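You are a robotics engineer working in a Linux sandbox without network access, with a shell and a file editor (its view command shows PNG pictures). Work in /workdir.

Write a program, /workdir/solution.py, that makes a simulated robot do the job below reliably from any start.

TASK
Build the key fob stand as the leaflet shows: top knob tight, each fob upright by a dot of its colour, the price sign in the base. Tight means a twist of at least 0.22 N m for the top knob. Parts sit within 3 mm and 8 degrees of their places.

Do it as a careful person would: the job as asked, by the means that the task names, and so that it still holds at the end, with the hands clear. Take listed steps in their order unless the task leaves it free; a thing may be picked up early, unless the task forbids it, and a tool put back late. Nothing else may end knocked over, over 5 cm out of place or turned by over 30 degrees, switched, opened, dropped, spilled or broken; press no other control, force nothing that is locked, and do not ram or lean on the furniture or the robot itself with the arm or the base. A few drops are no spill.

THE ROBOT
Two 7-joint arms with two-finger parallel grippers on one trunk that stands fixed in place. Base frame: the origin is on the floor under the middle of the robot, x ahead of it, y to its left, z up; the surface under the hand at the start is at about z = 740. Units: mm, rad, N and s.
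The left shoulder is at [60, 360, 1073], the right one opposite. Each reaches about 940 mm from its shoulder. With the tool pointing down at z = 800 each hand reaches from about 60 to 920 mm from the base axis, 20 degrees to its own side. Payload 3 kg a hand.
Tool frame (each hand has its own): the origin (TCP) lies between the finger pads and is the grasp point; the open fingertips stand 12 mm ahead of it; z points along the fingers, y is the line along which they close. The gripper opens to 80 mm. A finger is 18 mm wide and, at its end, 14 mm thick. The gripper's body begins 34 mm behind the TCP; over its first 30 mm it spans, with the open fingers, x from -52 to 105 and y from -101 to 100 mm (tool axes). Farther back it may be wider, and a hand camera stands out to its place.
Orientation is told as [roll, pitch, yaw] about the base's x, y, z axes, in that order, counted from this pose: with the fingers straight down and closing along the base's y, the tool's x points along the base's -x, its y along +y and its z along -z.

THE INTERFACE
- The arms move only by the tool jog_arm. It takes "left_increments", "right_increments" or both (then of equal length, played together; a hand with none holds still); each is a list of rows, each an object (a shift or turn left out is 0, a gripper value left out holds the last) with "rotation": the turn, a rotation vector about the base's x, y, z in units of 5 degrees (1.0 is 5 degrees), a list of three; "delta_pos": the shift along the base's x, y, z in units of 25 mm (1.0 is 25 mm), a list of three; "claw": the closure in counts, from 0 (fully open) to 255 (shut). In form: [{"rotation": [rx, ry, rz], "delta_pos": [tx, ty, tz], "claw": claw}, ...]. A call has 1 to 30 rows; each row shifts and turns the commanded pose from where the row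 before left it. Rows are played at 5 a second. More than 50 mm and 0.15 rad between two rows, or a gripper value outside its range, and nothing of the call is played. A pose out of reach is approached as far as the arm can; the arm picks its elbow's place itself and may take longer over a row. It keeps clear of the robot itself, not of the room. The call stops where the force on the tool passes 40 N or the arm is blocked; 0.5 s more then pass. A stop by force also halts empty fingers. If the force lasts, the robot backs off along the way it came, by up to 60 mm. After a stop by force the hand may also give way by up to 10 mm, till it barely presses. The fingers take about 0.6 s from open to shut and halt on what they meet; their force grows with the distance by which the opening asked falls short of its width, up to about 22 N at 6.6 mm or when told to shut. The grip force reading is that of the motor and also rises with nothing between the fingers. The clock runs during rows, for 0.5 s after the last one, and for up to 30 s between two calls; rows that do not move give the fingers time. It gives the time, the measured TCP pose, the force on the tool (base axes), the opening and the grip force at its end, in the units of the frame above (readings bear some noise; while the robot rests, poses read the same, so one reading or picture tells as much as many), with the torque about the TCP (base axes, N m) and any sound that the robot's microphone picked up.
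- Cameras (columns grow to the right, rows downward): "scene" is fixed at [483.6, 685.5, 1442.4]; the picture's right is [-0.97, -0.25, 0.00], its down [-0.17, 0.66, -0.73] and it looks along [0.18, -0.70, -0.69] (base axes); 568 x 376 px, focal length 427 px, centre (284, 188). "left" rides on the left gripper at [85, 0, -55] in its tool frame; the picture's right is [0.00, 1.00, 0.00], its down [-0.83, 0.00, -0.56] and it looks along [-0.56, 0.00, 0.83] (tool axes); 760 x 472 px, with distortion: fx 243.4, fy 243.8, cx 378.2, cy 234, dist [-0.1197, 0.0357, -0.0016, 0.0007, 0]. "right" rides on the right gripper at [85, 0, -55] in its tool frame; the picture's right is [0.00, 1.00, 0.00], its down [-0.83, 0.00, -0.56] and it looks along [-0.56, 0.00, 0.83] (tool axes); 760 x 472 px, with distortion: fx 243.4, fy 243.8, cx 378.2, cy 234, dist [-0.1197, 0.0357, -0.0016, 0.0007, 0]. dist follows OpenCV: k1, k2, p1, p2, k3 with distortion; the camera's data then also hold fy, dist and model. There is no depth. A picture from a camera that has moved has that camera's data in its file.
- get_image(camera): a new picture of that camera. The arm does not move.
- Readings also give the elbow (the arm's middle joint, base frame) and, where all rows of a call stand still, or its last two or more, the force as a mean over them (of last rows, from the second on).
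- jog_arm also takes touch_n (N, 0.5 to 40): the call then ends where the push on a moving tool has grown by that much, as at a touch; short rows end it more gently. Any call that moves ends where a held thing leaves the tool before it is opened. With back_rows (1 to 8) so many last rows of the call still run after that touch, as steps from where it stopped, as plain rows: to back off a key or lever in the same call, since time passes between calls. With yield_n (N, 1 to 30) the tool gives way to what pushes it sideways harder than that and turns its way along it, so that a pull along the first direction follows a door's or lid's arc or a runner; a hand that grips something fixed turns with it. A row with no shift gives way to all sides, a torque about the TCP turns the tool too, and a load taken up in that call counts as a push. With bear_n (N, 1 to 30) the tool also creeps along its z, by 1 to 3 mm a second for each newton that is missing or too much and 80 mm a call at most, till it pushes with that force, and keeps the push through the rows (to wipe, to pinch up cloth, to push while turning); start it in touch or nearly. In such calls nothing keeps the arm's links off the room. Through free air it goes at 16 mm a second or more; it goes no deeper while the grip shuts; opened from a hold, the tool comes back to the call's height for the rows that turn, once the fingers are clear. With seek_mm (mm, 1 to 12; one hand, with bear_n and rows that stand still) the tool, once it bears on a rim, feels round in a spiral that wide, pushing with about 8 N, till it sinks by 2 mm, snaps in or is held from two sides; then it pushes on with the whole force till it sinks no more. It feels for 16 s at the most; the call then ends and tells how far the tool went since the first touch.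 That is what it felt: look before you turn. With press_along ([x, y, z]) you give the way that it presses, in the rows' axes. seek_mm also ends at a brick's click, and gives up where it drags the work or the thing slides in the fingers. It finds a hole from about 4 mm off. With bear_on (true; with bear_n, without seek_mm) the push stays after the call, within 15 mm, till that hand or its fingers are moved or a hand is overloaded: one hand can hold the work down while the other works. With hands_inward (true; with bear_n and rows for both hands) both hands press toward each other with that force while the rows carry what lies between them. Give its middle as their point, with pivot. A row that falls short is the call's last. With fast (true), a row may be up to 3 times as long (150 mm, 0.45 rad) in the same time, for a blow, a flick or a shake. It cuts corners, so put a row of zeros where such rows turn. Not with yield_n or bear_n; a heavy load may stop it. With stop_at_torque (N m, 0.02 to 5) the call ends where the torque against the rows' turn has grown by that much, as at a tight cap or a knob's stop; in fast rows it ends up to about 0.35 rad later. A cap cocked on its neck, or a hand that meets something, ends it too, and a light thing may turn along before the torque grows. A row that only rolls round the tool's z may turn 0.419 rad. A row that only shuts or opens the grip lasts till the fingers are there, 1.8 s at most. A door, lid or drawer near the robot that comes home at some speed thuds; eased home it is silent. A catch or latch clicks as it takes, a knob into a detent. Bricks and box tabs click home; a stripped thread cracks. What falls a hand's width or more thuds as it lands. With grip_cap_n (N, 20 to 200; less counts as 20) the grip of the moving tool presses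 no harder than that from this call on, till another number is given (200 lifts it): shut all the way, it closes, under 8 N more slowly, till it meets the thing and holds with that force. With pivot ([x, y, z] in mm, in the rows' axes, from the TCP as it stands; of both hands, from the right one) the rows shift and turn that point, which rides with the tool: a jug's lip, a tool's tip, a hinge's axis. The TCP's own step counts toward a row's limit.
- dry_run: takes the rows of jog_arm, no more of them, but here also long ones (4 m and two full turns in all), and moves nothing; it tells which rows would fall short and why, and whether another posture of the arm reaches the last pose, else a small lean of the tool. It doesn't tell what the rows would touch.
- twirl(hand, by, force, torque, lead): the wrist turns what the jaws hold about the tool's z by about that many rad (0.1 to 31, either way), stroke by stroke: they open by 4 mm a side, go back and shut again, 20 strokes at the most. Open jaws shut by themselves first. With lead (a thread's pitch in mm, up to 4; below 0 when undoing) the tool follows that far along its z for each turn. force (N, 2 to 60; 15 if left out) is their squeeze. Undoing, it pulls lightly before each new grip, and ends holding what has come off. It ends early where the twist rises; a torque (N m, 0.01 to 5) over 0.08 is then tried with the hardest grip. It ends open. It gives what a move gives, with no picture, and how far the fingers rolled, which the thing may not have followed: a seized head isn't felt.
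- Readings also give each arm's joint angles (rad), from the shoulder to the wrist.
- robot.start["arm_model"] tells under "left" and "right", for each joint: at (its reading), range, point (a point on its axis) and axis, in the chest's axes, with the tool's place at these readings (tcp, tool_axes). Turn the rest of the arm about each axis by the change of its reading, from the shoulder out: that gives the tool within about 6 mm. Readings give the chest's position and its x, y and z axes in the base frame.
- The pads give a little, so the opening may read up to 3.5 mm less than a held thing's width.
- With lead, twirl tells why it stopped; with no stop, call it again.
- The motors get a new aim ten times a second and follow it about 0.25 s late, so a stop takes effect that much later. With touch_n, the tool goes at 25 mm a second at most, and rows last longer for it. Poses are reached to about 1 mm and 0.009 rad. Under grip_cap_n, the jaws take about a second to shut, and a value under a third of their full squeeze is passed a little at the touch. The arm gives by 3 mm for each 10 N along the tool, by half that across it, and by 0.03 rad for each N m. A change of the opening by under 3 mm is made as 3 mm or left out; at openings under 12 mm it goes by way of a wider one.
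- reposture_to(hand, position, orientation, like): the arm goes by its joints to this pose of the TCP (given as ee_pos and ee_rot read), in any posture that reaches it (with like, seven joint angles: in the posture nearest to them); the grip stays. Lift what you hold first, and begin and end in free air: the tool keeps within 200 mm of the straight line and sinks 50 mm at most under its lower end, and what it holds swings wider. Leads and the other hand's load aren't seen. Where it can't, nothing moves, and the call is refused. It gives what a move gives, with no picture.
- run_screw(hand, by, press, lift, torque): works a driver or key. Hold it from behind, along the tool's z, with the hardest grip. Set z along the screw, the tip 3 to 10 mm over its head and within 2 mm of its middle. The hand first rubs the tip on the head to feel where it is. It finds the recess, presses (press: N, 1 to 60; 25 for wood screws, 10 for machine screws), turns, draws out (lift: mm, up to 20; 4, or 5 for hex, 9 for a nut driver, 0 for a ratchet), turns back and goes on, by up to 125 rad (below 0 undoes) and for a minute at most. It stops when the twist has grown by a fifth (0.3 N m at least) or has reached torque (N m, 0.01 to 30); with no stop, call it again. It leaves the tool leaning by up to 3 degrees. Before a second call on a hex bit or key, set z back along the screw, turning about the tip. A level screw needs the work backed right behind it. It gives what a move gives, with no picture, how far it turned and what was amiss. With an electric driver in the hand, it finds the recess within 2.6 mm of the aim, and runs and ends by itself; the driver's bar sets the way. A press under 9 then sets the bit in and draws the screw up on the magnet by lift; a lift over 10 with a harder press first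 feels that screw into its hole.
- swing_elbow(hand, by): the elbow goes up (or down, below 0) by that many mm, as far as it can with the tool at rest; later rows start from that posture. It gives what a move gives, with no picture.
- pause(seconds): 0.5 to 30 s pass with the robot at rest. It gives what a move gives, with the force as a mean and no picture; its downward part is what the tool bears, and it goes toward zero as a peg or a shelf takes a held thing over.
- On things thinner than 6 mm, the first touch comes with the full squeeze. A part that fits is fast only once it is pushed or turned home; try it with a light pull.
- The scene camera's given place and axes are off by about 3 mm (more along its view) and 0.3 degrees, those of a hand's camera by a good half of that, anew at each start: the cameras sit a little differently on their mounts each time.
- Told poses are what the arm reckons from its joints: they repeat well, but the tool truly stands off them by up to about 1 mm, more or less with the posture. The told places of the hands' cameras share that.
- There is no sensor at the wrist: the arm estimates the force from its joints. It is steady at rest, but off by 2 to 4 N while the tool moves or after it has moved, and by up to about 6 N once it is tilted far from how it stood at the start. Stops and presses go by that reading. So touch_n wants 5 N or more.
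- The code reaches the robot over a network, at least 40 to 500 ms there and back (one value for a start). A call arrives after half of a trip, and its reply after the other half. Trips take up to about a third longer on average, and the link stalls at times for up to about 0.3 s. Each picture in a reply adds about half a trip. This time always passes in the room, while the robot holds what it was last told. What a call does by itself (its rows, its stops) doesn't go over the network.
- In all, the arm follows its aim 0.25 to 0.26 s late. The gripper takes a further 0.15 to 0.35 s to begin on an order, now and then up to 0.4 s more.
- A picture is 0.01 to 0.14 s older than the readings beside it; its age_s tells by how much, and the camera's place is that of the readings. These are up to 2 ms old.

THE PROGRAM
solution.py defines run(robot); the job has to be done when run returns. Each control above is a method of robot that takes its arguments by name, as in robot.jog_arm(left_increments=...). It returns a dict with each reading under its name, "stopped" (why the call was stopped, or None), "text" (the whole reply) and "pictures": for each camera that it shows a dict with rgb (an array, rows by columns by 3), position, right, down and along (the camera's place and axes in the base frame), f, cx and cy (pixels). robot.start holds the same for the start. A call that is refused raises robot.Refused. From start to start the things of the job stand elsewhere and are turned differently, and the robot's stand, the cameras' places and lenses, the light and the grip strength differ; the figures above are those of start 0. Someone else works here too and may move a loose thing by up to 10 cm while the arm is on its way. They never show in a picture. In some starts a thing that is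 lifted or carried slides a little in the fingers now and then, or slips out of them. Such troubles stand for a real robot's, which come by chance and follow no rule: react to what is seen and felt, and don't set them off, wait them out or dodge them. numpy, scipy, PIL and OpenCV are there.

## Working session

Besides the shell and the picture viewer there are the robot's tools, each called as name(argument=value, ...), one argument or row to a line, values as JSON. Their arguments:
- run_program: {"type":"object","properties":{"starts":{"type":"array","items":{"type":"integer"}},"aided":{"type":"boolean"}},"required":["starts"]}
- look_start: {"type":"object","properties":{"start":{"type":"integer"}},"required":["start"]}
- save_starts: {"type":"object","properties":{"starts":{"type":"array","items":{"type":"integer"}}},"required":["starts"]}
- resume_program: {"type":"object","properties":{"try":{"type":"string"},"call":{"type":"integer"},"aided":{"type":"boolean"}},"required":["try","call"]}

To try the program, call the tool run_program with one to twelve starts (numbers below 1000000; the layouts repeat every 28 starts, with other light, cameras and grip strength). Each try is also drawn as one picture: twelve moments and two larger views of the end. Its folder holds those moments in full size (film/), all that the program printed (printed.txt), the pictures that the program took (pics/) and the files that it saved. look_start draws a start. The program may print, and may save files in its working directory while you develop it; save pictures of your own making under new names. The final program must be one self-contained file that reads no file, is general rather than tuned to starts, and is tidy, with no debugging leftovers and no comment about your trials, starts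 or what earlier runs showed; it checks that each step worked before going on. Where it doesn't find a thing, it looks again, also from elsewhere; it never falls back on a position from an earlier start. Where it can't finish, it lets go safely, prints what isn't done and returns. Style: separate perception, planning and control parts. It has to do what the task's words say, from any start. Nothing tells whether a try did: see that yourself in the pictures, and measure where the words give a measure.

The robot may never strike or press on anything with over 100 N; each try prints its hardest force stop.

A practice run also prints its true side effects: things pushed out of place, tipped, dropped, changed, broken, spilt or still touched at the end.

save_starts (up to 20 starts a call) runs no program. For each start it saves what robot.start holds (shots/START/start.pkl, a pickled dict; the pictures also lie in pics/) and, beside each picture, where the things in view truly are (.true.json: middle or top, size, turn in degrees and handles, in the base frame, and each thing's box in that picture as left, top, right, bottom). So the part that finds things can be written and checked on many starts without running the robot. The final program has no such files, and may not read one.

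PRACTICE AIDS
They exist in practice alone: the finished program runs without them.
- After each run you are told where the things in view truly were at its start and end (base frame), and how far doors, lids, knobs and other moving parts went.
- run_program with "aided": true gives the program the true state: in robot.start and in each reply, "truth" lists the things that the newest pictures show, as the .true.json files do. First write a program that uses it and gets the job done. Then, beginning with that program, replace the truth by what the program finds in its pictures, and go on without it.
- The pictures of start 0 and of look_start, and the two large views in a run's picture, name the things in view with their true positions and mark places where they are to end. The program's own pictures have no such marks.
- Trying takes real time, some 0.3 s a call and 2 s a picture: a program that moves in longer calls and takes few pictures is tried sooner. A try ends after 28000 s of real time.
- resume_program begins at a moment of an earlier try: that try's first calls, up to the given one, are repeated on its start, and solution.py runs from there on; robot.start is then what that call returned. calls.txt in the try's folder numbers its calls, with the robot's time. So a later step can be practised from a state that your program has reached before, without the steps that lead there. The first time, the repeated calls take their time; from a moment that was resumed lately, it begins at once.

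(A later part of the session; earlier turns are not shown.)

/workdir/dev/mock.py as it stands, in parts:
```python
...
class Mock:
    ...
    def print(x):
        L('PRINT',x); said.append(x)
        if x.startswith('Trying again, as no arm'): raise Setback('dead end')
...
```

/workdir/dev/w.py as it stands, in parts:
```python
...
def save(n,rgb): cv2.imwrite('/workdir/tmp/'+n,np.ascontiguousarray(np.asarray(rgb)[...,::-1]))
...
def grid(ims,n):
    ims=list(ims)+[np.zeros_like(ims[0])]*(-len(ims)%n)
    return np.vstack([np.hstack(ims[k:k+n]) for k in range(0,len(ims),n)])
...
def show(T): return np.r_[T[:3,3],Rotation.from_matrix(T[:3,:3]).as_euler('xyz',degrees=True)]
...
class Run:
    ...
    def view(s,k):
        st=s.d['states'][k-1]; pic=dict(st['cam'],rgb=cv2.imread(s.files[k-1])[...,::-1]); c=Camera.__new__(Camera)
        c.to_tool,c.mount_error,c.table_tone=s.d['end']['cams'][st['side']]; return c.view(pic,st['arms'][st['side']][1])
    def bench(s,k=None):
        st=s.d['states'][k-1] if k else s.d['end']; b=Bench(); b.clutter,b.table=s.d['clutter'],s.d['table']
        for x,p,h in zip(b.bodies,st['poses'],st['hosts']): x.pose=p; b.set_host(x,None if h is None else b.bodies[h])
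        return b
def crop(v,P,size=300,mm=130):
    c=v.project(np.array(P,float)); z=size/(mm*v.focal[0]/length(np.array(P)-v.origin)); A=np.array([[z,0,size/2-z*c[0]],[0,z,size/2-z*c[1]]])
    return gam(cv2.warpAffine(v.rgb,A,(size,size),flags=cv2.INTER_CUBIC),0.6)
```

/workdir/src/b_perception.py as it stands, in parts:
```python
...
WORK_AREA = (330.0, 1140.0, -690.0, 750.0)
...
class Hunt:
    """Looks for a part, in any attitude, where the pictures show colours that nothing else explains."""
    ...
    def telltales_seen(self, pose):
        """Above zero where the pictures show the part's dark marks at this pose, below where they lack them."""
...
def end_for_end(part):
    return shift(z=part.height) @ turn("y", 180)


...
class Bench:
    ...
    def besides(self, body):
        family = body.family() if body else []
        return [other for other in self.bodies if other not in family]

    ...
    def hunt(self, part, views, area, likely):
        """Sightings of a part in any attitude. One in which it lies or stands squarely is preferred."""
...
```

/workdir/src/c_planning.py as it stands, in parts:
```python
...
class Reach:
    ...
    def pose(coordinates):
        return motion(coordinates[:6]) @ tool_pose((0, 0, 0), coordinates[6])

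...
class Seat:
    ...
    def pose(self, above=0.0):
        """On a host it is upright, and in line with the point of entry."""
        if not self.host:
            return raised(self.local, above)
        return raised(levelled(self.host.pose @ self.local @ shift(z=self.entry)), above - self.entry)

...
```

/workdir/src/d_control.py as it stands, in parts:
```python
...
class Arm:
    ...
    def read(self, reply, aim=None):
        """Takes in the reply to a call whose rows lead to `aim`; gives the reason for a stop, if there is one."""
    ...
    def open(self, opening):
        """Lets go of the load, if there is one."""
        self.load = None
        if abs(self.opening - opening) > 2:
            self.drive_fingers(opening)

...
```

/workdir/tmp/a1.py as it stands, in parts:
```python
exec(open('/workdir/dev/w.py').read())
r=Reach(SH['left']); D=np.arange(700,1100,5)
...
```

```bash
cd /workdir && sed -n '/^class Bench/,$p' src/b_perception.py
```

```text
class Bench:
    """What is known of the things on the table."""

    def __init__(self):
        self.base, self.rack, self.holder = make_base(), make_rack(), make_holder()
        self.stack = [make_sleeve("short sleeve", "walnut", 20), make_tier("large tier", 190),
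                      make_sleeve("long sleeve", "walnut", 54), make_tier("small tier", 112),
                      make_sleeve("orange sleeve", "orange", 44), make_knob()]
        self.knob, self.fobs, self.sign = self.stack[-1], list(self.rack.riders), self.holder.riders[0]
        self.parts = [*self.stack, *self.fobs, self.sign]
        self.bodies = [self.base, self.rack, self.holder, *self.parts]
        self.clutter = []       # outlines of strange things, each with the height of its top
        self.table = None       # an outline within which there surely is table

    def named(self, name):
        return next(body for body in self.bodies if body.name == name)

    def besides(self, body):
        family = body.family() if body else []
        return [other for other in self.bodies if other not in family]

    def host_of(self, body):
        return next((host for host in self.bodies if body in host.riders), None)

    def whole_of(self, body):
        host = self.host_of(body)
        return self.whole_of(host) if host else body

    def set_host(self, body, host):
        for other in self.bodies:
            other.riders = [rider for rider in other.riders if rider is not body] + [body] * (other is host)

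    def survey(self, views):
        """Finds all things, the big ones and the surest first; returns those that it cannot find."""
        top, found = TopView(views), []
        things = [self.base, self.rack, self.holder, *self.stack]
        for round_ones in (False, True):
            known = [body for thing in found for body in thing.family()]
            sightings = [(score, pose, body) for body in things if (body.symmetry == 0) == round_ones
                         for score, pose in top.sightings(body, standing(body), known)]
            for score, pose, body in sorted(sightings, key=lambda sighting: -sighting[0]):
                taken = any(length(pose[:3, 3] - other.pose[:3, 3]) < 28 for other in found)
                if score > SIGHTED and body not in found and not taken:
                    body.move_to(pose)
                    found.append(body)
        if len(found) == len(things):
            self.table = outline(np.vstack([thing.surface(10) for thing in things]))
            self.map_clutter(views)
        return [thing for thing in things if thing not in found]

    def map_clutter(self, views):
        top = TopView(views, cell=6)
        heights = top.clutter(self.bodies)
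        # A flat patch of strange colour looks tall as well, but a rack is set up with room for a hand.
        for body in [*self.fobs, self.sign]:
            heights[length(top.grid - body.pose[:2, 3]) < 135] = 0
        self.clutter = [(top.grid[contour[:, 0, 1], contour[:, 0, 0]], TABLE_Z + height)
                        for height in np.unique(heights[heights > 0])
                        for contour in cv2.findContours(np.uint8(heights >= height), cv2.RETR_EXTERNAL,
                                                        cv2.CHAIN_APPROX_SIMPLE)[0]]

    def refine(self, body, views):
        """Measures a body that is about where it is thought to be; tells whether it is there."""
        pose, support = fit(body, views, self.bodies, LYING if body.tipped else FINE if self.host_of(body) else ROUGH)
        if support >= SUPPORTED:
            body.move_to(pose)
        return support >= SUPPORTED

    def sits(self, part, view):
        """Whether a part is seen where it is thought to be; by its colour, if it shows no edges there."""
        pose, support = fit(part, [view], self.bodies, (1, 1, 3, 1, 1, 2))
        if not support:
            return (presence(part, [view], self.bodies) or 0) > 0.6
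        offset, spin = step_between(part.pose, pose)
        return support >= SUPPORTED and length(offset) < 5.5 and length(spin) < 7

    def missing(self, view):
        """The loose parts that the picture shows to be gone from their places."""
        shares = {part: presence(part, [view], self.bodies, 0.3) for part in self.parts if not self.host_of(part)}
        return [part for part, share in shares.items() if share is not None and share < 0.1]

    def grip_seen(self, part, view, grip):
        """The grip as the picture shows it, or None where a flat part has swung too far to be made out."""
        frame = levelled(view.hand.pose)
        pose, support = fit(part, [view], self.bodies, (0.3, 0.3, 3, 0.3, 0.3, 0.3), frame)
        swung, swung_support = fit(part, [view], self.bodies, (2, 0.3, 3, 0.3, 5, 0.5), frame)
        if swung_support > support + 0.15:
            pose, support = swung, swung_support
        offset, spin = step_between(part.pose, pose)
        if support >= SUPPORTED and (part.flat or max(length(offset), length(spin)) > 2.5):
            return inverse(pose) @ view.hand.pose
        return None if part.flat else grip

    def search(self, body, views, around, radius):
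        """Looks for a body around a point; tells whether it is found."""
        area = np.clip(np.repeat(around[:2], 2) + np.array([-1, 1, -1, 1]) * radius,
                       np.repeat(WORK_AREA[::2], 2), np.repeat(WORK_AREA[1::2], 2))
        sightings = [] if body.flat else TopView(views, area).sightings(body, standing(body), self.besides(body))
        if body in self.parts:
            sightings = self.hunt(body, views, area, [pose for _, pose in sightings[:2]])
        score, pose = max(sightings + [(0, None)], key=lambda sighting: sighting[0])
        if score < SIGHTED:
            return False
        if body in self.parts:
            pose, host = self.resting(body, righted(body, pose), 0)
            self.set_host(body, host)
        body.move_to(pose)
        return True

    def hunt(self, part, views, area, likely):
        """Sightings of a part in any attitude. One in which it lies or stands squarely is preferred."""
        hunt = Hunt(part, views, self.besides(part))
        free = [hunt.sighting(pose, (2, 2, 2, 6, 6, 6)) for pose in hunt.proposals(area)]
        likely = likely + [self.resting(part, righted(part, pose, square=True), 6)[0] for _, pose in free]
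        square = [hunt.sighting(pose, LYING, RESTING_BONUS) for pose in likely]
        if self.host_of(part) and not part.tipped:
            square.append(hunt.sighting(part.pose, FINE, 2 * RESTING_BONUS))
        leaning = [(score, pose) for score, pose in free if np.abs(righted(part, pose)[2, :3]).max() < 0.99]
        return [(score, hunt.right_way_round(pose)) for score, pose in leaning + square
                if replace(part, pose=pose).surface(8)[:, 2].min() > TABLE_Z - 5]

    def resting(self, part, pose, gap):
        """The pose brought up out of what is under the part, or down on it by at most `gap`; and what that is."""
        trial, floor, host = replace(part, pose=pose), TABLE_Z, None
        for other in self.besides(part):
            depth = Scene([other]).cast(trial.middle, -UP[None])[0][0]
            if other.symmetry and not other.flat and depth < 40 and trial.middle[2] - depth > floor:
                floor, host = trial.middle[2] - depth, other
        height = trial.surface(4)[:, 2].min() - floor
        on_post = length((trial.middle - self.base.middle)[:2]) < 8
        return raised(pose, -height * (-5 < height < gap)), self.base if on_post else host
```

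```bash
cd /workdir && sed -n 321,482p src/b_perception.py; grep -n "search sign\|search holder" runs/051_start150/log.txt | cut -c1-150 | head -50
```

```text
def skin(body):
    """Points spread evenly over a body, counted from its middle, with the way they face and their colours."""
    scene = Scene([replace(body, pose=shift(z=-body.height / 2))])
    size, spacing = max(body.height / 2, *body.solids[0].half), min(body.solids[0].half[1] / 3.5, 14)
    square = np.mgrid[-size:size:spacing, -size:size:spacing].reshape(2, -1).T + 1
    found = []
    for axis, side in itertools.product(range(3), (-1, 1)):
        normal = side * np.eye(3)[axis]
        rays = unit(np.insert(square, axis, 0, 1) - 1e4 * normal)
        depths, solids = scene.cast(1e4 * normal, rays)
        found += [(1e4 * normal + depth * ray, normal, colour)
                  for depth, ray, colour in zip(depths, rays, scene.colours[solids])
                  if np.isfinite(depth) and colour != UNKNOWN]
    return tuple(map(np.array, zip(*found)))


class Hunt:
    """Looks for a part, in any attitude, where the pictures show colours that nothing else explains."""

    def __init__(self, part, views, others):
        self.part, self.views, self.others = part, views, others
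        self.points, self.normals, colours = skin(part)
        self.scale = max(part.solids[0].half[1] / 25, 1)
        self.palette, self.colours = np.unique(colours, return_inverse=True)
        self.layers = []
        at_best = np.diag(odds_of_colours(TONE_MEANS))[self.palette, None, None]
        for view in views:
            depth, explained = view.render(others + [view.hand], self.palette)
            likeness = np.minimum(view.colour_odds[self.palette] / at_best, 1)
            self.layers.append((view, depth, likeness * (2 - np.array(explained)) - 1))

    def evidence(self, points, colours):
        """For each picture: from -1 to 1, whether it shows these colours at the points; and the way to its lens."""
        for view, depth, gains in self.layers:
            pixels, sight = view.project(points), view.origin - points
            seen = view.shows(pixels)
            columns, rows = np.moveaxis(np.where(seen[..., None], pixels + 0.5, 0).astype(int), -1, 0)
            yield gains[colours, rows, columns] * (seen & (length(sight) < depth[rows, columns] + 4)), sight

    def scores(self, poses):
        """The area, in all pictures, that bears out each pose of the part's middle; and the whole area."""
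        points, normals = placed(poses, self.points), self.normals @ poses[:, :3, :3].transpose(0, 2, 1)
        score, area = 0.0, 0.0
        for gains, sight in self.evidence(points, self.colours):
            facing = np.maximum(np.einsum("npi,npi->np", normals, sight), 0) / length(sight) ** 3
            score = score + (facing * np.where(points[..., 2] < TABLE_Z - 3, -1, gains)).sum(1)
            area = area + facing.sum(1)
        return score, area

    def patches(self, area):
        """Points at which the pictures agree on a patch of the part's main colour."""
        levels = TABLE_Z + np.array([5, 12, 20, 30, 42, 54, 66, 82, 100, 125, 150, 175, 205])
        grid = np.stack(np.meshgrid(np.arange(*area[:2], 5), np.arange(*area[2:], 5), levels, indexing="ij"), -1)
        main = np.searchsorted(self.palette, self.part.solids[0].colour)
        votes = ndimage.gaussian_filter(sum(gains for gains, _ in self.evidence(grid, main)),
                                        (self.part.solids[0].half[1] / 14,) * 2 + (0,))
        peaks = (votes == ndimage.maximum_filter(votes, (13, 13, 5))) & (votes > max(0.4 * votes.max(), 0))
        return grid[peaks][np.argsort(-votes[peaks])[:4]]

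    def climb(self, point):
        """The poses near this point that explain most, found by trial from many attitudes."""
        random = np.random.default_rng(0)

        def jolted(poses, distance, angle):
            poses = poses.copy()
            poses[:, :3, 3] += random.normal(0, distance * self.scale, (len(poses), 3))
            poses[:, :3, :3] @= Rotation.from_rotvec(random.normal(0, angle, (len(poses), 3)), degrees=True).as_matrix()
            return poses

        lying = [turn("y", 90) @ turn("z", roll) for roll in (0, 90)]
        poses = np.array([shift(*point) @ turn("z", heading) @ attitude
                          for heading in range(0, 360, 3) for attitude in (np.eye(4), *lying)])
        poses = np.vstack([jolted(poses, 7, 5), jolted(poses, 7, 30)])
        for count, size in zip(np.geomspace(60, 6, 24).astype(int), np.geomspace(5, 0.5, 24)):
            poses = poses[np.argsort(-self.scores(poses)[0])[:count]]
            trials = np.array([poses] + [jolted(poses, size, 3 * size) for _ in range(240 // count)])
            best = self.scores(trials.reshape(-1, 4, 4))[0].reshape(-1, count).argmax(0)
            poses = trials[best, np.arange(count)]
        return poses

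    def proposals(self, area):
        for poses in map(self.climb, self.patches(area)):
            score, whole = self.scores(poses)
            poses = poses[score > 0.2 * whole] @ shift(z=-self.part.height / 2)
            if self.part.symmetry == 90:
                faces = [*poses[:1], *poses[:1] @ shift(z=DISC_THICKNESS) @ turn("y", 180)]
                poses = [pose @ turn("z", angle) for pose in faces for angle in range(0, 90, 8)]
            elif self.part.flat:
                poses = [*poses, *self.turned_round(poses[:3])]
            yield from poses

    def turned_round(self, pose):
        """The pose in which the coloured body of the part lies end for end."""
        return pose @ shift(z=self.points[:, 2].min() + self.points[:, 2].max()) @ end_for_end(self.part)

    def sighting(self, pose, spread, bonus=0.0):
        """The pose as fitted to the pictures, after a score from 0 to 1."""
        trial = replace(self.part, pose=pose, riders=[])
        pose, support = fit(trial, self.views, self.others, spread, shift(*trial.middle))
        score, whole = self.scores((pose @ shift(z=trial.height / 2))[None])
        return float(np.sqrt(max(score[0] / whole[0], 0) * support)) + bonus, pose

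    def telltales_seen(self, pose):
        """Above zero where the pictures show the part's dark marks at this pose, below where they lack them."""
        total = 0.0
        for (view, depth, _), (*points, normal) in itertools.product(self.layers, self.part.telltales):
            points = apply(pose, np.array(points))
            pixels, sight = np.int32(np.round(view.project(points))), view.origin - points[0]
            facing = unit(sight) @ pose[:3, :3] @ normal
            in_sight = view.shows(pixels).all() and depth[pixels[:, 1], pixels[:, 0]].min() > length(sight) - 15
            if facing > 0.3 and in_sight:
                dark, plain = (view.tones(view.rgb[y - 2:y + 3, x - 2:x + 3])[..., 0].min() for x, y in pixels)
                total += facing * (min(plain - dark, 0.5) - 0.25)
        return total

    def right_way_round(self, pose):
        return max((pose, self.turned_round(pose)), key=self.telltales_seen)


def end_for_end(part):
    return shift(z=part.height) @ turn("y", 180)


def righted(part, pose, square=False):
    """A round part gets a level y axis and, if it may, its top end up. `square` makes its steepest axis plumb."""
    axes = pose[:3, :3]
    if not part.symmetry:
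        axis = axes[:, 2] * (-1 if part.reversible and axes[2, 2] < 0 else 1)
        across = unit(np.cross(UP, axis) + (0, 1e-6, 0))
        axes = np.c_[np.cross(across, axis), across, axis]
    if square:
        steepest = axes[:, np.argmax(np.abs(axes[2]))]
        axes = Rotation.align_vectors(UP, steepest * np.sign(steepest[2]))[0].as_matrix() @ axes
    pose = shift(*apply(pose, UP * part.height / 2))
    pose[:3, :3] = axes
    return pose @ shift(z=-part.height / 2)


def standing(body):
    """The attitudes in which a body can stand on the table."""
    return [shift(z=TABLE_Z) @ turn("z", angle) for angle in np.arange(0, body.symmetry or 1, 6)]


def presence(body, views, others, least=0.0):
    """From 0 to 1: do the colours bear out that the body is there? None unless that share of it is in sight."""
    others = [other for other in others if other is not body]
    points, with_it, without_it = body.surface(max(body.solids[0].half) / 7), [], []
    for view in views:
        pixels, rays = view.project(points), unit(points - view.origin)
        scenes = Scene(others + [view.hand, body]), Scene(others + [view.hand])
        there, gone = (scene.colours[scene.cast(view.origin, rays)[1]] for scene in scenes)
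        telling = view.shows(pixels) & (there != gone) & (gone != UNKNOWN) & ~np.isin(there, [UNKNOWN, *HOLLOW])
        columns, rows = np.round(pixels[telling]).astype(int).T
        with_it.extend(view.colour_odds[there[telling], rows, columns])
        without_it.extend(view.colour_odds[gone[telling], rows, columns])
    in_sight = len(with_it) >= max(12, least * len(points))
    return float(np.mean(np.array(with_it) > np.maximum(without_it, 0.2))) if in_sight else None


def outline(points):
    return cv2.convexHull(np.float32(points[:, :2]))[:, 0]

748: 555  1344   search holder pic 88 2 True [ 900.4 -244.3  747. ] z [-0.0, -0.0, 1.0] xz 0.00 None
754: 561  1353   search sign pic 90 2 True [ 900.5 -244.1  763.3] z [0.0, -0.0, -1.0] xz -0.00 holder
761: 570  1370   search sign pic 93 3 True [ 900.8 -244.3  762.4] z [-0.0, 0.0, -1.0] xz 0.00 holder
772: 577  1383   search holder pic 95 2 True [ 900.5 -244.3  747. ] z [-0.0, 0.0, 1.0] xz 0.00 None
778: 583  1391   search sign pic 97 2 True [ 901.1 -244.2  762.2] z [-0.0, -0.0, -1.0] xz 0.00 holder
785: 592  1409   search sign pic 100 3 True [ 900.6 -244.1  762.5] z [-0.0, 0.0, -1.0] xz 0.00 holder
795: 598  1420   search holder pic 102 2 True [ 900.7 -244.2  747. ] z [0.0, -0.0, 1.0] xz -0.00 None
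801: 604  1428   search sign pic 104 2 True [ 901.3 -244.   762.1] z [0.0, -0.0, 1.0] xz -0.00 holder
811: 610  1438   search holder pic 106 2 True [ 900.3 -244.4  747. ] z [-0.0, 0.0, 1.0] xz 0.00 None
817: 616  1447   search sign pic 108 2 True [ 901.2 -243.8  762.2] z [-0.0, -0.0, -1.0] xz 0.00 holder
824: 625  1462   search sign pic 111 3 True [ 900.2 -243.9  762.8] z [-0.0, 0.0, -1.0] xz -0.00 holder
834: 631  1474   search holder pic 113 2 True [ 900.6 -244.3  747. ] z [0.0, -0.0, 1.0] xz -0.00 None
840: 637  1482   search sign pic 115 2 True [ 901.2 -244.1  762.1] z [0.0, 0.0, 1.0] xz -0.00 holder
850: 643  1492   search holder pic 117 2 True [ 900.2 -244.2  747. ] z [0.0, 0.0, 1.0] xz -0.00 None
856: 649  1500   search sign pic 119 2 True [ 901.3 -243.6  762. ] z [-0.0, -0.0, -1.0] xz 0.00 holder
863: 658  1516   search sign pic 122 3 True [ 900.1 -243.8  762.9] z [-0.0, 0.0, -1.0] xz 0.00 holder
873: 664  1527   search holder pic 124 2 True [ 900.5 -244.4  747. ] z [0.0, -0.0, 1.0] xz -0.00 None
879: 670  1536   search sign pic 126 2 True [ 901.1 -243.9  762. ] z [-0.0, 0.0, -1.0] xz 0.00 holder
886: 679  1552   search sign pic 129 3 True [ 900.2 -243.9  762.8] z [-0.0, 0.0, -1.0] xz 0.00 holder
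896: 685  1564   search holder pic 131 2 True [ 900.7 -244.5  747. ] z [0.0, -0.0, 1.0] xz -0.00 None
902: 691  1572   search sign pic 133 2 True [ 901.1 -243.7  762. ] z [-0.0, 0.0, -1.0] xz 0.00 holder
909: 700  1588   search sign pic 136 3 True [ 900.2 -243.7  762.7] z [-0.0, 0.0, -1.0] xz 0.00 holder
919: 706  1599   search holder pic 138 2 True [ 901.2 -244.4  747. ] z [0.0, -0.0, 1.0] xz -0.00 None
925: 712  1608   search sign pic 140 2 True [ 901.5 -243.9  761.7] z [0.0, 0.0, 1.0] xz -0.00 holder
935: 718  1618   search holder pic 142 2 True [ 901.  -244.3  747. ] z [0.0, -0.0, 1.0] xz -0.00 None
941: 724  1626   search sign pic 144 2 True [ 901.2 -243.7  761.8] z [0.0, 0.0, 1.0] xz -0.00 holder
951: 730  1636   search holder pic 146 2 True [ 901.  -244.3  747. ] z [0.0, -0.0, 1.0] xz -0.00 None
957: 736  1644   search sign pic 148 2 True [ 901.3 -243.9  761.8] z [-0.0, -0.0, -1.0] xz 0.00 holder
964: 745  1659   search sign pic 151 3 True [ 899.9 -243.7  762.8] z [-0.0, 0.0, -1.0] xz 0.00 holder
974: 751  1670   search holder pic 153 2 True [ 901.3 -244.4  747. ] z [0.0, -0.0, 1.0] xz -0.00 None
980: 757  1678   search sign pic 155 2 True [ 901.1 -244.1  761.7] z [-0.0, -0.0, -1.0] xz 0.00 holder
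987: 766  1696   search sign pic 158 3 True [ 900.3 -244.   762.5] z [-0.0, 0.0, -1.0] xz 0.00 holder
997: 772  1708   search holder pic 160 2 True [ 901.5 -244.3  747. ] z [0.0, -0.0, 1.0] xz -0.00 None
1003: 778  1716   search sign pic 162 2 True [ 901.  -243.6  761.9] z [-0.0, 0.0, -1.0] xz 0.00 holder
1010: 787  1732   search sign pic 165 3 True [ 900.3 -243.7  762.6] z [-0.0, 0.0, -1.0] xz 0.00 holder
1020: 793  1744   search holder pic 167 2 True [ 901.8 -244.2  747. ] z [0.0, -0.0, 1.0] xz -0.00 None
1026: 799  1753   search sign pic 169 2 True [ 901.4 -243.7  761.1] z [-0.0, -0.0, -1.0] xz 0.00 holder
1033: 808  1768   search sign pic 172 3 True [ 900.5 -243.9  762.2] z [-0.0, 0.0, -1.0] xz 0.00 holder
```

```bash
cd /workdir && cat > tmp/t150.py <<'EOF'
exec(open('dev/w.py').read())
R=Run('051_start150'); B=R.bench(89); sg=B.sign
print(show(sg.pose),show(B.holder.pose))
V=[R.view(k) for k in (89,90,91,92,93)]
save('a.png',grid([crop(v,sg.middle,300,100) for v in V],5))
h=Hunt(sg,V[:2],B.besides(sg))
around=sg.middle
area = np.clip(np.repeat(around[:2], 2) + np.array([-1, 1, -1, 1]) * 280,np.repeat(WORK_AREA[::2], 2), np.repeat(WORK_AREA[1::2], 2))
for sc,p in B.hunt(sg,V[:2],area,[]): print(round(sc,2),show(p))
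print(h.telltales_seen(sg.pose), h.telltales_seen(sg.pose@end_for_end(sg)))
EOF
python3 tmp/t150.py 2>&1 | tail -30
```

```text
[ 900.41 -244.27  744.     -0.     -0.      1.67] [ 900.41 -244.27  740.     -0.     -0.      1.67]
0.86 [ 901.32 -243.86  782.03 -180.     -0.   -178.58]
0.87 [ 901.29 -243.87  782.09 -180.     -0.   -178.59]
0.87 [ 901.29 -243.86  782.08 -180.     -0.   -178.58]
0.87 [ 901.3  -243.87  782.08 -180.     -0.   -178.56]
0.87 [ 901.22 -243.89  782.2  -180.     -0.   -178.6 ]
0.86 [ 901.35 -243.85  781.98 -180.     -0.   -178.57]
0.78 [ 901.42 -243.83  781.76 -180.     -0.   -179.02]
0.78 [ 901.38 -243.88  781.8  -180.     -0.   -179.01]
0.78 [ 901.37 -243.94  781.81 -180.     -0.   -179.01]
0.94 [ 900.53 -244.1   783.32 -179.99    0.   -178.56]
-2.1262669421347598 -1.1013434767374721
```

View /workdir/tmp/a.png

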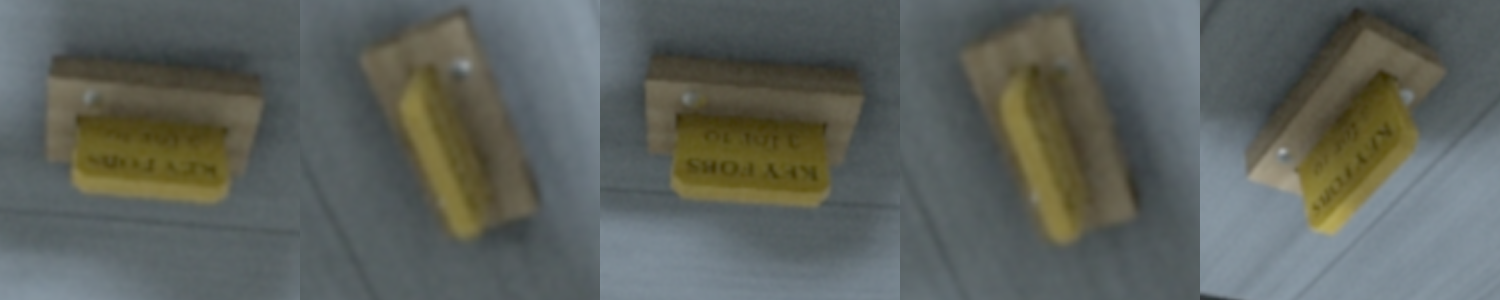

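```bash
cd /workdir && W=200 dev/lg 051_start146 405 440; cat src/d_control.py
```

```text
405 jog l 2 {t6.0} [713.4 126.4 909.4] [0. -27. -142.9] F [-0.2 0. -0.2] Tz 0.22 w 27.0 STOP 2  touch
405 = feel [713. 126.5 906.1 0.1 -27.1 -142.9] -> 3.28
408 fit sits green fob pic 65 [712.4 126.1 870.9 -0.3 0.3 -143.2] d [-0.31 -0.13 -0.68 0.43 -0.02 -0.29] sup 0.87 pres 0.95
411 rep l 0 [390.1 539.8 1080.1] [-0.2 0. -0.1] F [-0.5 -1.1 -1.7] Tz 0.06 w 42.0 
413 = choose -> T(left green fob c3.8 pick[656.9 -222.3 782.7 0. -26.9 3.2] place[656.7 134. 910.7 0. -27. -52.9] drop0)
415 fit refine rack pic 66 [673.2 -159.3 739.7 0.1 0.1 3.2] d [-0.01 0.02 0. 0.04 0.02 0.01] sup 0.87 pres 0.92
415 fit refine green fob pic 66 [657. -222.3 743.4 0.1 0.1 3.] d [0.26 0.02 -0.28 0. 0. -0.28] sup 0.80 pres 0.96
417 = feel [657. -222.3 782.4 0 -27. 3.] -> -1.19
421 PRINT Trying again, as the left arm has not got to its aim (out of reach).
422 PRINT Trying again, as the left arm has not got to its aim (out of reach).
423 PRINT Trying again, as the left arm has not got to its aim (out of reach).
426 jog l 6 {t6.0} [640.3 308.5 777.6] [9.1 -9. -58.4] F [-1. -0.7 -0.7] Tz 0.11 w 27.0 STOP 6  touch
428 jog l 2 {t6.0} [640. 308.5 777.5] [9.1 -9. -58.4] F [-0.5 -0.5 -0.1] Tz -0.04 w 27.0 STOP 2  touch
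428 = feel [640.2 308.7 775.8 9.1 -9.1 -58.4] -> 1.69
430 PRINT Trying again, as the left arm has not got to its aim (out of reach).
430 > find green fob
431 dry 10 left hand would fall short: row 1, 3, 4, 5, 6, 7, 8, 9, 10 (row 1: joint 5, 6 at its end (1 is at the shoulder); short by 20.0 mm and 0.017 rad; another posture of the arm reaches the last 
432 dry 11 left hand would fall short: row 1, 2 (row 1: joint 5, 6 at its end (1 is at the shoulder); short by 30.0 mm and 0.0 rad; another posture of the arm reaches the last pose)
433 dry 11 left hand would fall short: row 1, 2, 9 (row 1: joint 5, 6 at its end (1 is at the shoulder); short by 30.0 mm and 0.0 rad; another posture of the arm reaches the last pose)
434 dry 13 left hand would fall short: row 1, 2, 3, 4 (row 1: joint 5, 6 at its end (1 is at the shoulder); short by 38.0 mm and 0.017 rad; another posture of the arm reaches the last pose)
435 dry 11 left hand would fall short: row 1, 2 (row 1: joint 5, 6 at its end (1 is at the shoulder); short by 30.0 mm and 0.0 rad; another posture of the arm reaches the last pose)
436 dry 11 left hand would fall short: row 1, 2 (row 1: joint 5, 6 at its end (1 is at the shoulder); short by 30.0 mm and 0.0 rad; another posture of the arm reaches the last pose)
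437 dry 10 left hand would fall short: row 1, 2 (row 1: joint 5, 6 at its end (1 is at the shoulder); short by 10.0 mm and 0.017 rad; another posture of the arm reaches the last pose)
438 dry 10 left hand would fall short: row 1, 2, 9, 10 (row 1: joint 5, 6 at its end (1 is at the shoulder); short by 10.0 mm and 0.017 rad; another posture of the arm reaches the last pose)
439 dry 12 left hand would fall short: row 1, 2, 3, 4, 11, 12 (row 1: joint 5, 6 at its end (1 is at the shoulder); short by 38.0 mm and 0.017 rad; another posture of the arm reaches the last pose)
440 dry 10 left hand would fall short: row 1, 2 (row 1: joint 5, 6 at its end (1 is at the shoulder); short by 10.0 mm and 0.017 rad; another posture of the arm reaches the last pose)
# =============================================================================
# Control
# =============================================================================

ROWS_PER_CALL = 30
STRIDE = 45.0   # mm a row
TOUCH = 6.0     # N
REST_JOINTS = [-0.5, -0.6, 0.0, 2.6, 0.0, 1.1, -0.5]    # rad


class Setback(Exception):
    """A step has not worked out. `lost` is a thing whose place is no longer known."""

    def __init__(self, reason, lost=None):
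        super().__init__(reason)
        self.lost = lost


class Blocked(Setback):
    """The hand has not got to where it was to go."""


class Arm:
    """One arm with its gripper and camera. What it holds moves along with it."""

    def __init__(self, robot, side):
        self.robot, self.side = robot, side
        self.load, self.grip, self.load_width = None, None, 0.0
        self.read(robot.start)
        self.aim = self.pose
        self.camera = Camera(robot.start["pictures"][side], self.pose)
        self.shoulder = (np.array(robot.start["arm_model"][side]["point"][0]) @ robot.start["chest axes"]
                         + robot.start["chest position"])
        self.rest_pose = tool_pose((390, 540 * np.sign(self.shoulder[1]), TABLE_Z + 340))

    def read(self, reply, aim=None):
        """Takes in the reply to a call whose rows lead to `aim`; gives the reason for a stop, if there is one."""
        attitude = Rotation.from_euler("xyz", reply[f"{self.side}_ee_rot"]).as_rotvec(degrees=True)
        self.pose = motion(np.r_[reply[f"{self.side}_ee_pos"], attitude]) @ TOOL_DOWN
        self.opening, self.twist = reply[f"{self.side}_width"], reply[f"{self.side}_wrist_torque"][2]
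        joints = np.degrees(reply[f"{self.side}_joint angles"])
        self.swivel, self.bent_over = abs(joints[2]), abs(joints[4]) > 90 and joints[5] < 0
        stopped = reply["stopped"] or ""
        if aim is None or stopped and "row's line" not in stopped:
            aim = self.pose
        elif stopped:
            along = unit(aim[:3, 3] - self.aim[:3, 3])
            aim = shift(*along * (along @ (self.pose[:3, 3] - aim[:3, 3]))) @ aim
        # Rows count from the commanded pose, which is not told. The measured pose scatters around it.
        offset, spin = step_between(np.eye(4), inverse(aim) @ self.pose)
        self.aim = aim @ motion(np.r_[offset, spin] * (0.3 if self.is_at(aim, 1.5, 0.7) else 1))
        if self.load:
            self.load.move_to(self.pose @ inverse(self.grip))
            if self.opening < self.load_width - 4:
                lost, self.load = self.load, None
                raise Setback(f"the {lost.name} has slipped from the fingers", lost)
        return stopped

    def is_at(self, pose, distance=4.0, angle=2.5):
        offset, spin = step_between(self.pose, pose)
        return length(offset) < distance and length(spin) < angle

    def call(self, control, **arguments):
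        try:
            return getattr(self.robot, control)(**arguments)
        except self.robot.Refused as refusal:
            raise Setback(f"the robot refuses {control} ({refusal})") from refusal

    def picture(self):
        return self.call("get_image", camera=self.side)["pictures"][self.side], self.opening

    def look(self):
        return self.camera.view(*self.picture())

    def rows(self, poses, **extra):
        steps = [step_between(*pair) for pair in zip([self.aim, *poses], poses)]
        rows = [{"delta_pos": (offset / 25).tolist(), "rotation": (spin / 5).tolist()} for offset, spin in steps]
        return {f"{self.side}_increments": [row | extra for row in rows]}

    def play(self, poses, **options):
        """Sends a row for each pose; gives the reason for a stop, if there is one."""
        while poses:
            poses = self.path(poses[:1], 49, swing=8.4)[:-1] + poses
            batch, poses = poses[:ROWS_PER_CALL], poses[ROWS_PER_CALL:]
            stopped = self.read(self.call("jog_arm", **self.rows(batch), **options), batch[-1])
            if stopped or not self.is_at(batch[-1], 30, 10):
                return stopped or "out of reach"
        return ""

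    def drive_fingers(self, opening):
        self.read(self.call("jog_arm", **self.rows([self.aim], claw=round(255 * (1 - opening / 80)))), self.aim)

    def unwind(self):
        """Brings the elbow, which creeps aside in the course of work, upright again at the rest pose."""
        self.read(self.call("reposture_to", hand=self.side, position=self.rest_pose[:3, 3].tolist(),
                            orientation=[0, 0, 0], like=REST_JOINTS))

    def path(self, corners, stride, **options):
        return [pose for pair in zip([self.aim, *corners], corners)
                for pose in Reach(self.shoulder).between(*pair, stride, **options)]

    def can_follow(self, corners):
        poses = self.path(corners, 50, swing=12)
        poses = poses[::-(len(poses) // ROWS_PER_CALL + 1)][::-1]
        return not poses or "fall short" not in self.call("dry_run", **self.rows(poses))["text"]

    def follow(self, poses):
        """Goes through free air, a row for each pose."""
        stopped = self.play(poses)
        if poses and not stopped and not self.is_at(poses[-1], 1.5, 0.7):
            stopped = self.play(self.path(poses[-1:], 10, eased=True))
        if stopped or poses and not self.is_at(poses[-1]):
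            raise Blocked(f"the {self.side} arm has not got to its aim ({stopped or 'out of reach'})")

    def move(self, corners, stride=STRIDE, swing=7.5):
        self.follow(self.path(corners, stride, swing=swing, eased=True))

    def feel(self, pose, stride, touch=TOUCH):
        """Goes toward the pose until something is in the way; gives the height that is left."""
        for _ in range(4):
            before = self.pose[2, 3]
            stopped = self.play(self.path([pose], stride), touch_n=touch)
            left = self.pose[2, 3] - pose[2, 3]
            if not stopped or left < 1.5 or before - self.pose[2, 3] < 3:
                break
            # The force reading drifts on the way, so a touch counts once it comes twice at one place.
            self.play([raised(self.aim, 2)])
        return left

    def struggle_up(self):
        """Feels its way up as well as a wrist at its limit allows; leaning outward eases the wrist."""
        position = np.r_[self.pose[:2, 3], self.rest_pose[2, 3]]
        coordinates = Reach(self.shoulder).coordinates(self.pose)
        coordinates[:6] = np.r_[position, 55 * unit(np.cross(position - self.shoulder, UP))]
        if self.feel(Reach.pose(coordinates), 8, 15) < -40:
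            raise Blocked(f"the {self.side} arm finds no way up")

    def wipe(self, offset):
        """Moves sideways while pressing down."""
        self.play([self.aim] * 6 + self.path([shift(*offset) @ self.aim], 9), bear_n=10, press_along=[0, 0, -1])

    def open(self, opening):
        """Lets go of the load, if there is one."""
        self.load = None
        if abs(self.opening - opening) > 2:
            self.drive_fingers(opening)

    def grasp(self, body, hold):
        """Shuts the fingers on a body; they centre it, so only offsets along their faces remain."""
        offset, spin = step_between(np.eye(4), inverse(body.pose @ hold.pose) @ self.pose)
        self.drive_fingers(0)
        if not (-3.5 < self.opening - hold.width < 1.5 if hold.final else self.opening > hold.width / 2):
            self.open(hold.opening)
            raise Blocked(f"the fingers have missed the {body.name}", body)
        self.carry(body, hold.pose @ motion(np.r_[offset, spin] * (1, 0, 1, 0, 1, 0)))

    def carry(self, body, grip):
        self.load, self.grip, self.load_width = body, grip, self.opening
        body.move_to(self.pose @ inverse(grip))

    def run_down(self, body):
        """Turns the body between the fingers along a 1 mm thread; tells whether it has met its seat."""
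        stopped = self.read(self.call("twirl", hand=self.side, by=31, force=30, torque=0.2, lead=1.0))
        if "nothing" in stopped:
            raise Setback(f"the {body.name} is not between the fingers", body)
        return bool(stopped)

    def wring(self, pose, torque):
        """Turns clockwise while pressing down, which keeps the work from turning; tells whether the torque is met."""
        idle, opening = [self.twist], self.opening
        self.move([pose])
        idle.append(self.twist)
        self.drive_fingers(0)
        self.play([self.aim] * 8, bear_n=15)
        rest, twists, met = np.median(idle + [self.twist]), [0.0] * 4, False
        while not met and len(twists) < 20:
            if self.play([self.aim @ turn("z", angle) for angle in (2, 4, 4, 4)], bear_n=15):
                break
            twists.append(self.twist - rest)
            # Weak fingers slide round before the full torque is reached, so a lasting smaller one counts too.
            met = np.mean(twists[-2:]) >= torque or np.mean(twists[-5:]) >= 0.7 * torque
        self.aim = self.pose
        self.open(opening)
        return met
```

```bash
cd /workdir && awk '$1>=409 && $1<=424' runs/051_start146/log.txt | cut -c1-260 | head -40; awk '$1>=440 && $1<=500' runs/051_start146/log.txt | grep -v " dry " | grep -v " fit " | cut -c1-200 | head -40
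```

```text
 410  1017   jog l 30  [ 389.7  539.4 1080.8] [0. 0. 0.] F [-1.  -0.2 -1.9] Tz 0.03 w 42.0 q [-2.552  0.935  2.238  2.525 -0.7    1.372  0.11 ]   
 411  1022   rep l 0  [ 390.1  539.8 1080.1] [-0.2  0.  -0.1] F [-0.5 -1.1 -1.7] Tz 0.06 w 42.0 q [-0.452 -0.541 -0.045  2.578 -0.023  1.105 -0.482]   
 413  1022  = choose -> T(left green fob c3.8 pick[ 656.9 -222.3  782.7    0.   -26.9    3.2] place[656.7 134.  910.7   0.  -27.  -52.9] drop0)
 414  1028  jog l 23  [ 656.2 -223.   833.4] [  0.  -26.8   3.3] F [-1.9 -0.8 -1.2] Tz -0.01 w 42.0 q [ 0.613  1.182  0.405  0.948 -0.944  0.902  1.332]   
 415  1028  pic 66 left
 415  1028  fit refine rack pic 66 [ 673.2 -159.3  739.7    0.1    0.1    3.2] d [-0.01  0.02  0.    0.04  0.02  0.01] sup 0.87 pres 0.92
 415  1028  fit refine green fob pic 66 [ 657.  -222.3  743.4    0.1    0.1    3. ] d [ 0.26  0.02 -0.28  0.    0.   -0.28] sup 0.80 pres 0.96
 416  1029  jog l 1  [ 656.9 -221.7  833.4] [  0.1 -26.8   3.3] F [-1.4 -1.  -1.2] Tz 0.03 w 42.0 q [ 0.611  1.18   0.405  0.953 -0.946  0.901  1.333]   
 417  1032   jog l 11 {'touch_n': 9} [ 657.1 -221.6  781.2] [  0.1 -26.8   2.8] F [-3.4 -0.9  0.7] Tz 0.11 w 42.0 q [ 0.637  1.292  0.372  0.869 -0.949  0.855  1.332]   
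 417  1032  = feel [ 657.  -222.3  782.4   -0.   -27.     3. ] -> -1.19
 418  1035  jog l 1  [ 657.1 -221.7  781.6] [  0.1 -26.8   2.8] F [-3.3 -0.9  0.8] Tz 0.11 w 27.0 q [ 0.637  1.292  0.372  0.869 -0.949  0.855  1.332]   
 419  1037  jog l 6  [ 657.1 -222.   797.7] [  0.1 -26.8   2.8] F [-1.4 -2.  -2.7] Tz -0.14 w 27.0 q [ 0.63   1.251  0.375  0.902 -0.944  0.864  1.33 ]   
 420  1044  jog l 30  [636.9 234.3 882.1] [  0.2 -27.1 -52.7] F [-1.3 -0.2 -2.2] Tz -0.09 w 27.0 q [-0.192  0.682  0.311  1.625 -2.831 -0.574  2.007]   
 421  1045  jog l 6  [632.  203.2 901.2] [  0.4 -27.6 -52.8] F [-1.  -0.9 -2.3] Tz -0.01 w 27.0 q [-0.119  0.637  0.286  1.637 -2.812 -0.576  2.058]   
 421  1045  PRINT Trying again, as the left arm has not got to its aim (out of reach).
 422  1049  jog l 30  [551.3  98.3 821.3] [ -0.1 -25.3 -14.7] F [-2.2 -1.2 -2.2] Tz -0.03 w 27.0 q [ 1.288  0.867 -1.049  2.096 -1.559 -0.571  2.061]   
 422  1049  PRINT Trying again, as the left arm has not got to its aim (out of reach).
 423  1054  jog l 30  [632.4 268.8 791.9] [  9.1  -9.1 -58.4] F [-2.1 -2.2 -2.1] Tz -0.01 w 27.0 q [ 0.253  0.836 -0.176  1.531 -2.866 -0.574  2.068]   
 423  1054  PRINT Trying again, as the left arm has not got to its aim (out of reach).
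 424  1056  jog l 4  [639.4 308.1 793.8] [  9.4  -9.5 -58.5] F [-2.  -1.1 -2.5] Tz -0.07 w 27.0 q [ 0.166  0.833 -0.166  1.529 -2.843 -0.576  1.969]   
 447  1080    jog l 30 {'touch_n': 15} [ 638.3  308.8 1034.5] [ 41.4 -26.7 -67.8] F [-2.6 -2.1 -2.4] Tz -0.11 w 41.1 q [-0.054  0.101  0.017  2.094 -2.471 -0.143  1.475]   
 448  1083    jog l 6 {'touch_n': 15} [ 637.9  308.7 1079.8] [ 48.8 -29.9 -71.6] F [-3.3 -0.8 -1.8] Tz -0.22 w 41.1 q [-1.251  0.031  1.293  2.087 -2.878 -0.086  1.909]   
 448  1083   = feel [ 637.8  308.7 1080.    48.6  -29.9  -71.3] -> -0.20
 449  1088   rep l 0  [ 389.9  539.8 1080.3] [-0.1  0.2 -0.1] F [-0.6 -0.3 -1.9] Tz 0.01 w 41.1 q [-0.422 -0.541 -0.07   2.576 -0.04   1.11  -0.466]   
 451  1091   jog l 11  [610.4 312.3 909.7] [ 0.1 -0.2 -4.6] F [-2.3  1.1 -0.9] Tz 0.02 w 41.1 q [-0.141  0.248  0.229  2.21  -0.091  0.688  0.07 ]   
 452  1092   jog l 1  [610.3 312.5 909.8] [ 0.1 -0.2 -4.6] F [-2.2  1.  -0.8] Tz 0.04 w 80.0 q [-0.143  0.248  0.229  2.21  -0.089  0.688  0.068]   
 453  1092   pic 67 left
 455  1096   jog l 11  [623.8 285.  909.8] [ 0.1 -0.2 55.2] F [-2.3  0.3 -0.3] Tz -0.13 w 80.0 q [ 0.035  0.284  0.099  2.147 -0.049  0.712  1.131]   
 456  1096   pic 68 left
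 456  1096   search green fob pic 68 2 True [657.  290.6 743.5] z [0.54, -0.84, 0.0] xz -1.00 None
 458  1101   jog l 12  [627.4 294.  842.7] [ 0.3  0.  -6.7] F [-1.9  0.2 -0.1] Tz 0.09 w 80.0 q [-0.155  0.44   0.265  2.14  -0.211  0.586  0.147]   
 459  1101   pic 69 left
 461  1105   jog l 12  [638.4 266.5 844.3] [ 0.   0.  53.1] F [-2.2 -0.1 -0.3] Tz -0.05 w 80.0 q [ 0.084  0.454  0.077  2.086 -0.058  0.604  1.126]   
 462  1105   pic 70 left
 464  1110   jog l 19  [645.6 317.9 834.1] [ -0.2   0.1 -66.6] F [-2.1 -1.3 -2.3] Tz 0.04 w 80.0 q [-0.379  0.531  0.449  2.065 -0.38   0.63  -0.834]   
 465  1110   pic 71 left
 465  1110   search green fob pic 71 3 True [657.4 290.4 743.5] z [0.54, -0.84, 0.0] xz -1.00 None
 465  1110  = choose -> None
 467  1110  = choose -> T(left green fob c9.6 pick[647.7 305.6 754.4  -0.   15.  -57.3] place[572.  340.  754.4   0.   15.    0. ] drop0)H([-10.9   0.   16. ] z[ 1.   0.  -0.3] w28+14 shallow) relay
 468  1117  jog l 11  [647.2 305.1 779.9] [  0.   15.  -57.6] F [-1.2 -1.  -0.9] Tz 0.00 w 80.0 q [-0.14   0.686  0.288  1.881 -0.529  0.838 -0.499]   
 469  1118  jog l 1  [647.2 305.2 780.3] [  0.   14.9 -57.2] F [-3.7 -0.3 -0.5] Tz -0.01 w 42.0 q [-0.14   0.686  0.288  1.881 -0.527  0.838 -0.494]   
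 470  1118  pic 72 left
 471  1120  jog l 1  [647.8 306.2 780.2] [  0.   14.9 -57.7] F [-3.3 -0.3 -0.3] Tz -0.19 w 42.0 q [-0.141  0.686  0.288  1.881 -0.531  0.838 -0.503]   
 472  1124   jog l 19 {'touch_n': 6.0} [648.  305.7 754.3] [  0.   14.9 -57.7] F [-1.9 -0.8 -0.7] Tz 0.03 w 42.0 q [-0.126  0.744  0.267  1.859 -0.55   0.803 -0.485] stopped in row 19 (left hand): the
 473  1125   jog l 1  [648.2 306.1 755.5] [  0.   14.9 -57.7] F [-1.4  0.1  0. ] Tz 0.05 w 42.0 q [-0.127  0.74   0.269  1.861 -0.548  0.805 -0.485]   
 474  1127   jog l 4 {'touch_n': 6.0} [647.9 305.9 754.3] [  0.   14.9 -57.7] F [-2.5 -0.2  0.7] Tz 0.08 w 42.0 q [-0.126  0.744  0.267  1.859 -0.55   0.803 -0.485] stopped in row 4 (left hand): the f
 474  1127  = feel [647.6 305.8 751.4  -0.   15.  -57.6] -> 2.88
 475  1128  jog l 1  [648.  306.  754.3] [  0.   14.9 -57.7] F [-2.5 -0.2  0.9] Tz 0.09 w 42.0 q [-0.126  0.744  0.267  1.859 -0.55   0.803 -0.485]   
 476  1130  jog l 1  [648.  306.  754.3] [  0.   14.9 -57.7] F [-2.4 -0.3  0.7] Tz 0.08 w 27.0 q [-0.126  0.744  0.267  1.859 -0.55   0.803 -0.485]   
 477  1131  jog l 5  [648.3 306.  760.5] [  0.   14.9 -57.7] F [-2.3 -0.1 -1.8] Tz -0.08 w 27.0 q [-0.129  0.73   0.271  1.864 -0.545  0.812 -0.49 ]   
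 478  1134  jog l 12  [572.  339.7 769.4] [ 0.2 15.1  0. ] F [-1.5 -0.8 -1.8] Tz 0.16 w 27.0 q [-0.182  0.564  0.211  2.124 -0.168  0.737  0.15 ]   
 479  1135  jog l 1  [572.4 339.8 769.6] [ 0.  14.7  0.3] F [-0.9  0.   0. ] Tz 0.02 w 27.0 q [-0.185  0.562  0.213  2.129 -0.164  0.726  0.152]   
 480  1139   jog l 13 {'touch_n': 6.0} [571.8 340.2 754.1] [ 0.  14.8  0.3] F [-0.3  1.2 -0.7] Tz 0.11 w 27.0 q [-0.178  0.599  0.202  2.117 -0.173  0.702  0.157] stopped in row 13 (left hand): the fo
 481  1140   jog l 1  [571.7 340.3 756.3] [ 0.  14.8  0.2] F [-0.9 -0.9 -0.6] Tz -0.04 w 27.0 q [-0.178  0.593  0.202  2.121 -0.171  0.705  0.155]   
 482  1142   jog l 4 {'touch_n': 6.0} [571.8 340.2 754.2] [ 0.  14.8  0.2] F [-0.9 -0.7 -0.4] Tz -0.02 w 27.0 q [-0.176  0.6    0.201  2.117 -0.173  0.702  0.155] stopped in row 4 (left hand): the for
 482  1142  = feel [572.1 340.  750.9   0.   14.9   0. ] -> 3.28
 483  1143  jog l 1  [571.8 340.2 754.1] [ 0.  14.8  0.2] F [-0.9 -0.8 -0.3] Tz -0.03 w 42.0 q [-0.176  0.6    0.201  2.117 -0.173  0.702  0.155]   
 484  1144  jog l 5  [571.6 340.  779.2] [ 0.  14.8  0.2] F [-2.  -0.1 -2.2] Tz -0.29 w 42.0 q [-0.185  0.538  0.215  2.136 -0.155  0.744  0.147]   
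 486  1144  = choose -> T(left green fob c5.0 pick[586.  340.  755.1   0.   50.    0. ] place[649.7 143.2 901.7   0.  -40.  -52.9] drop0)H([-11.6   0.   30. ] z[ 0.6  0.  -0.8] w28+14 shallow)
 487  1150  jog l 16  [585.8 339.8 779.9] [-0.3 49.9 -0.1] F [-0.4  0.1 -1.2] Tz 0.30 w 42.0 q [-0.122  0.93   0.192  1.452 -0.099  1.644  0.105]   
```

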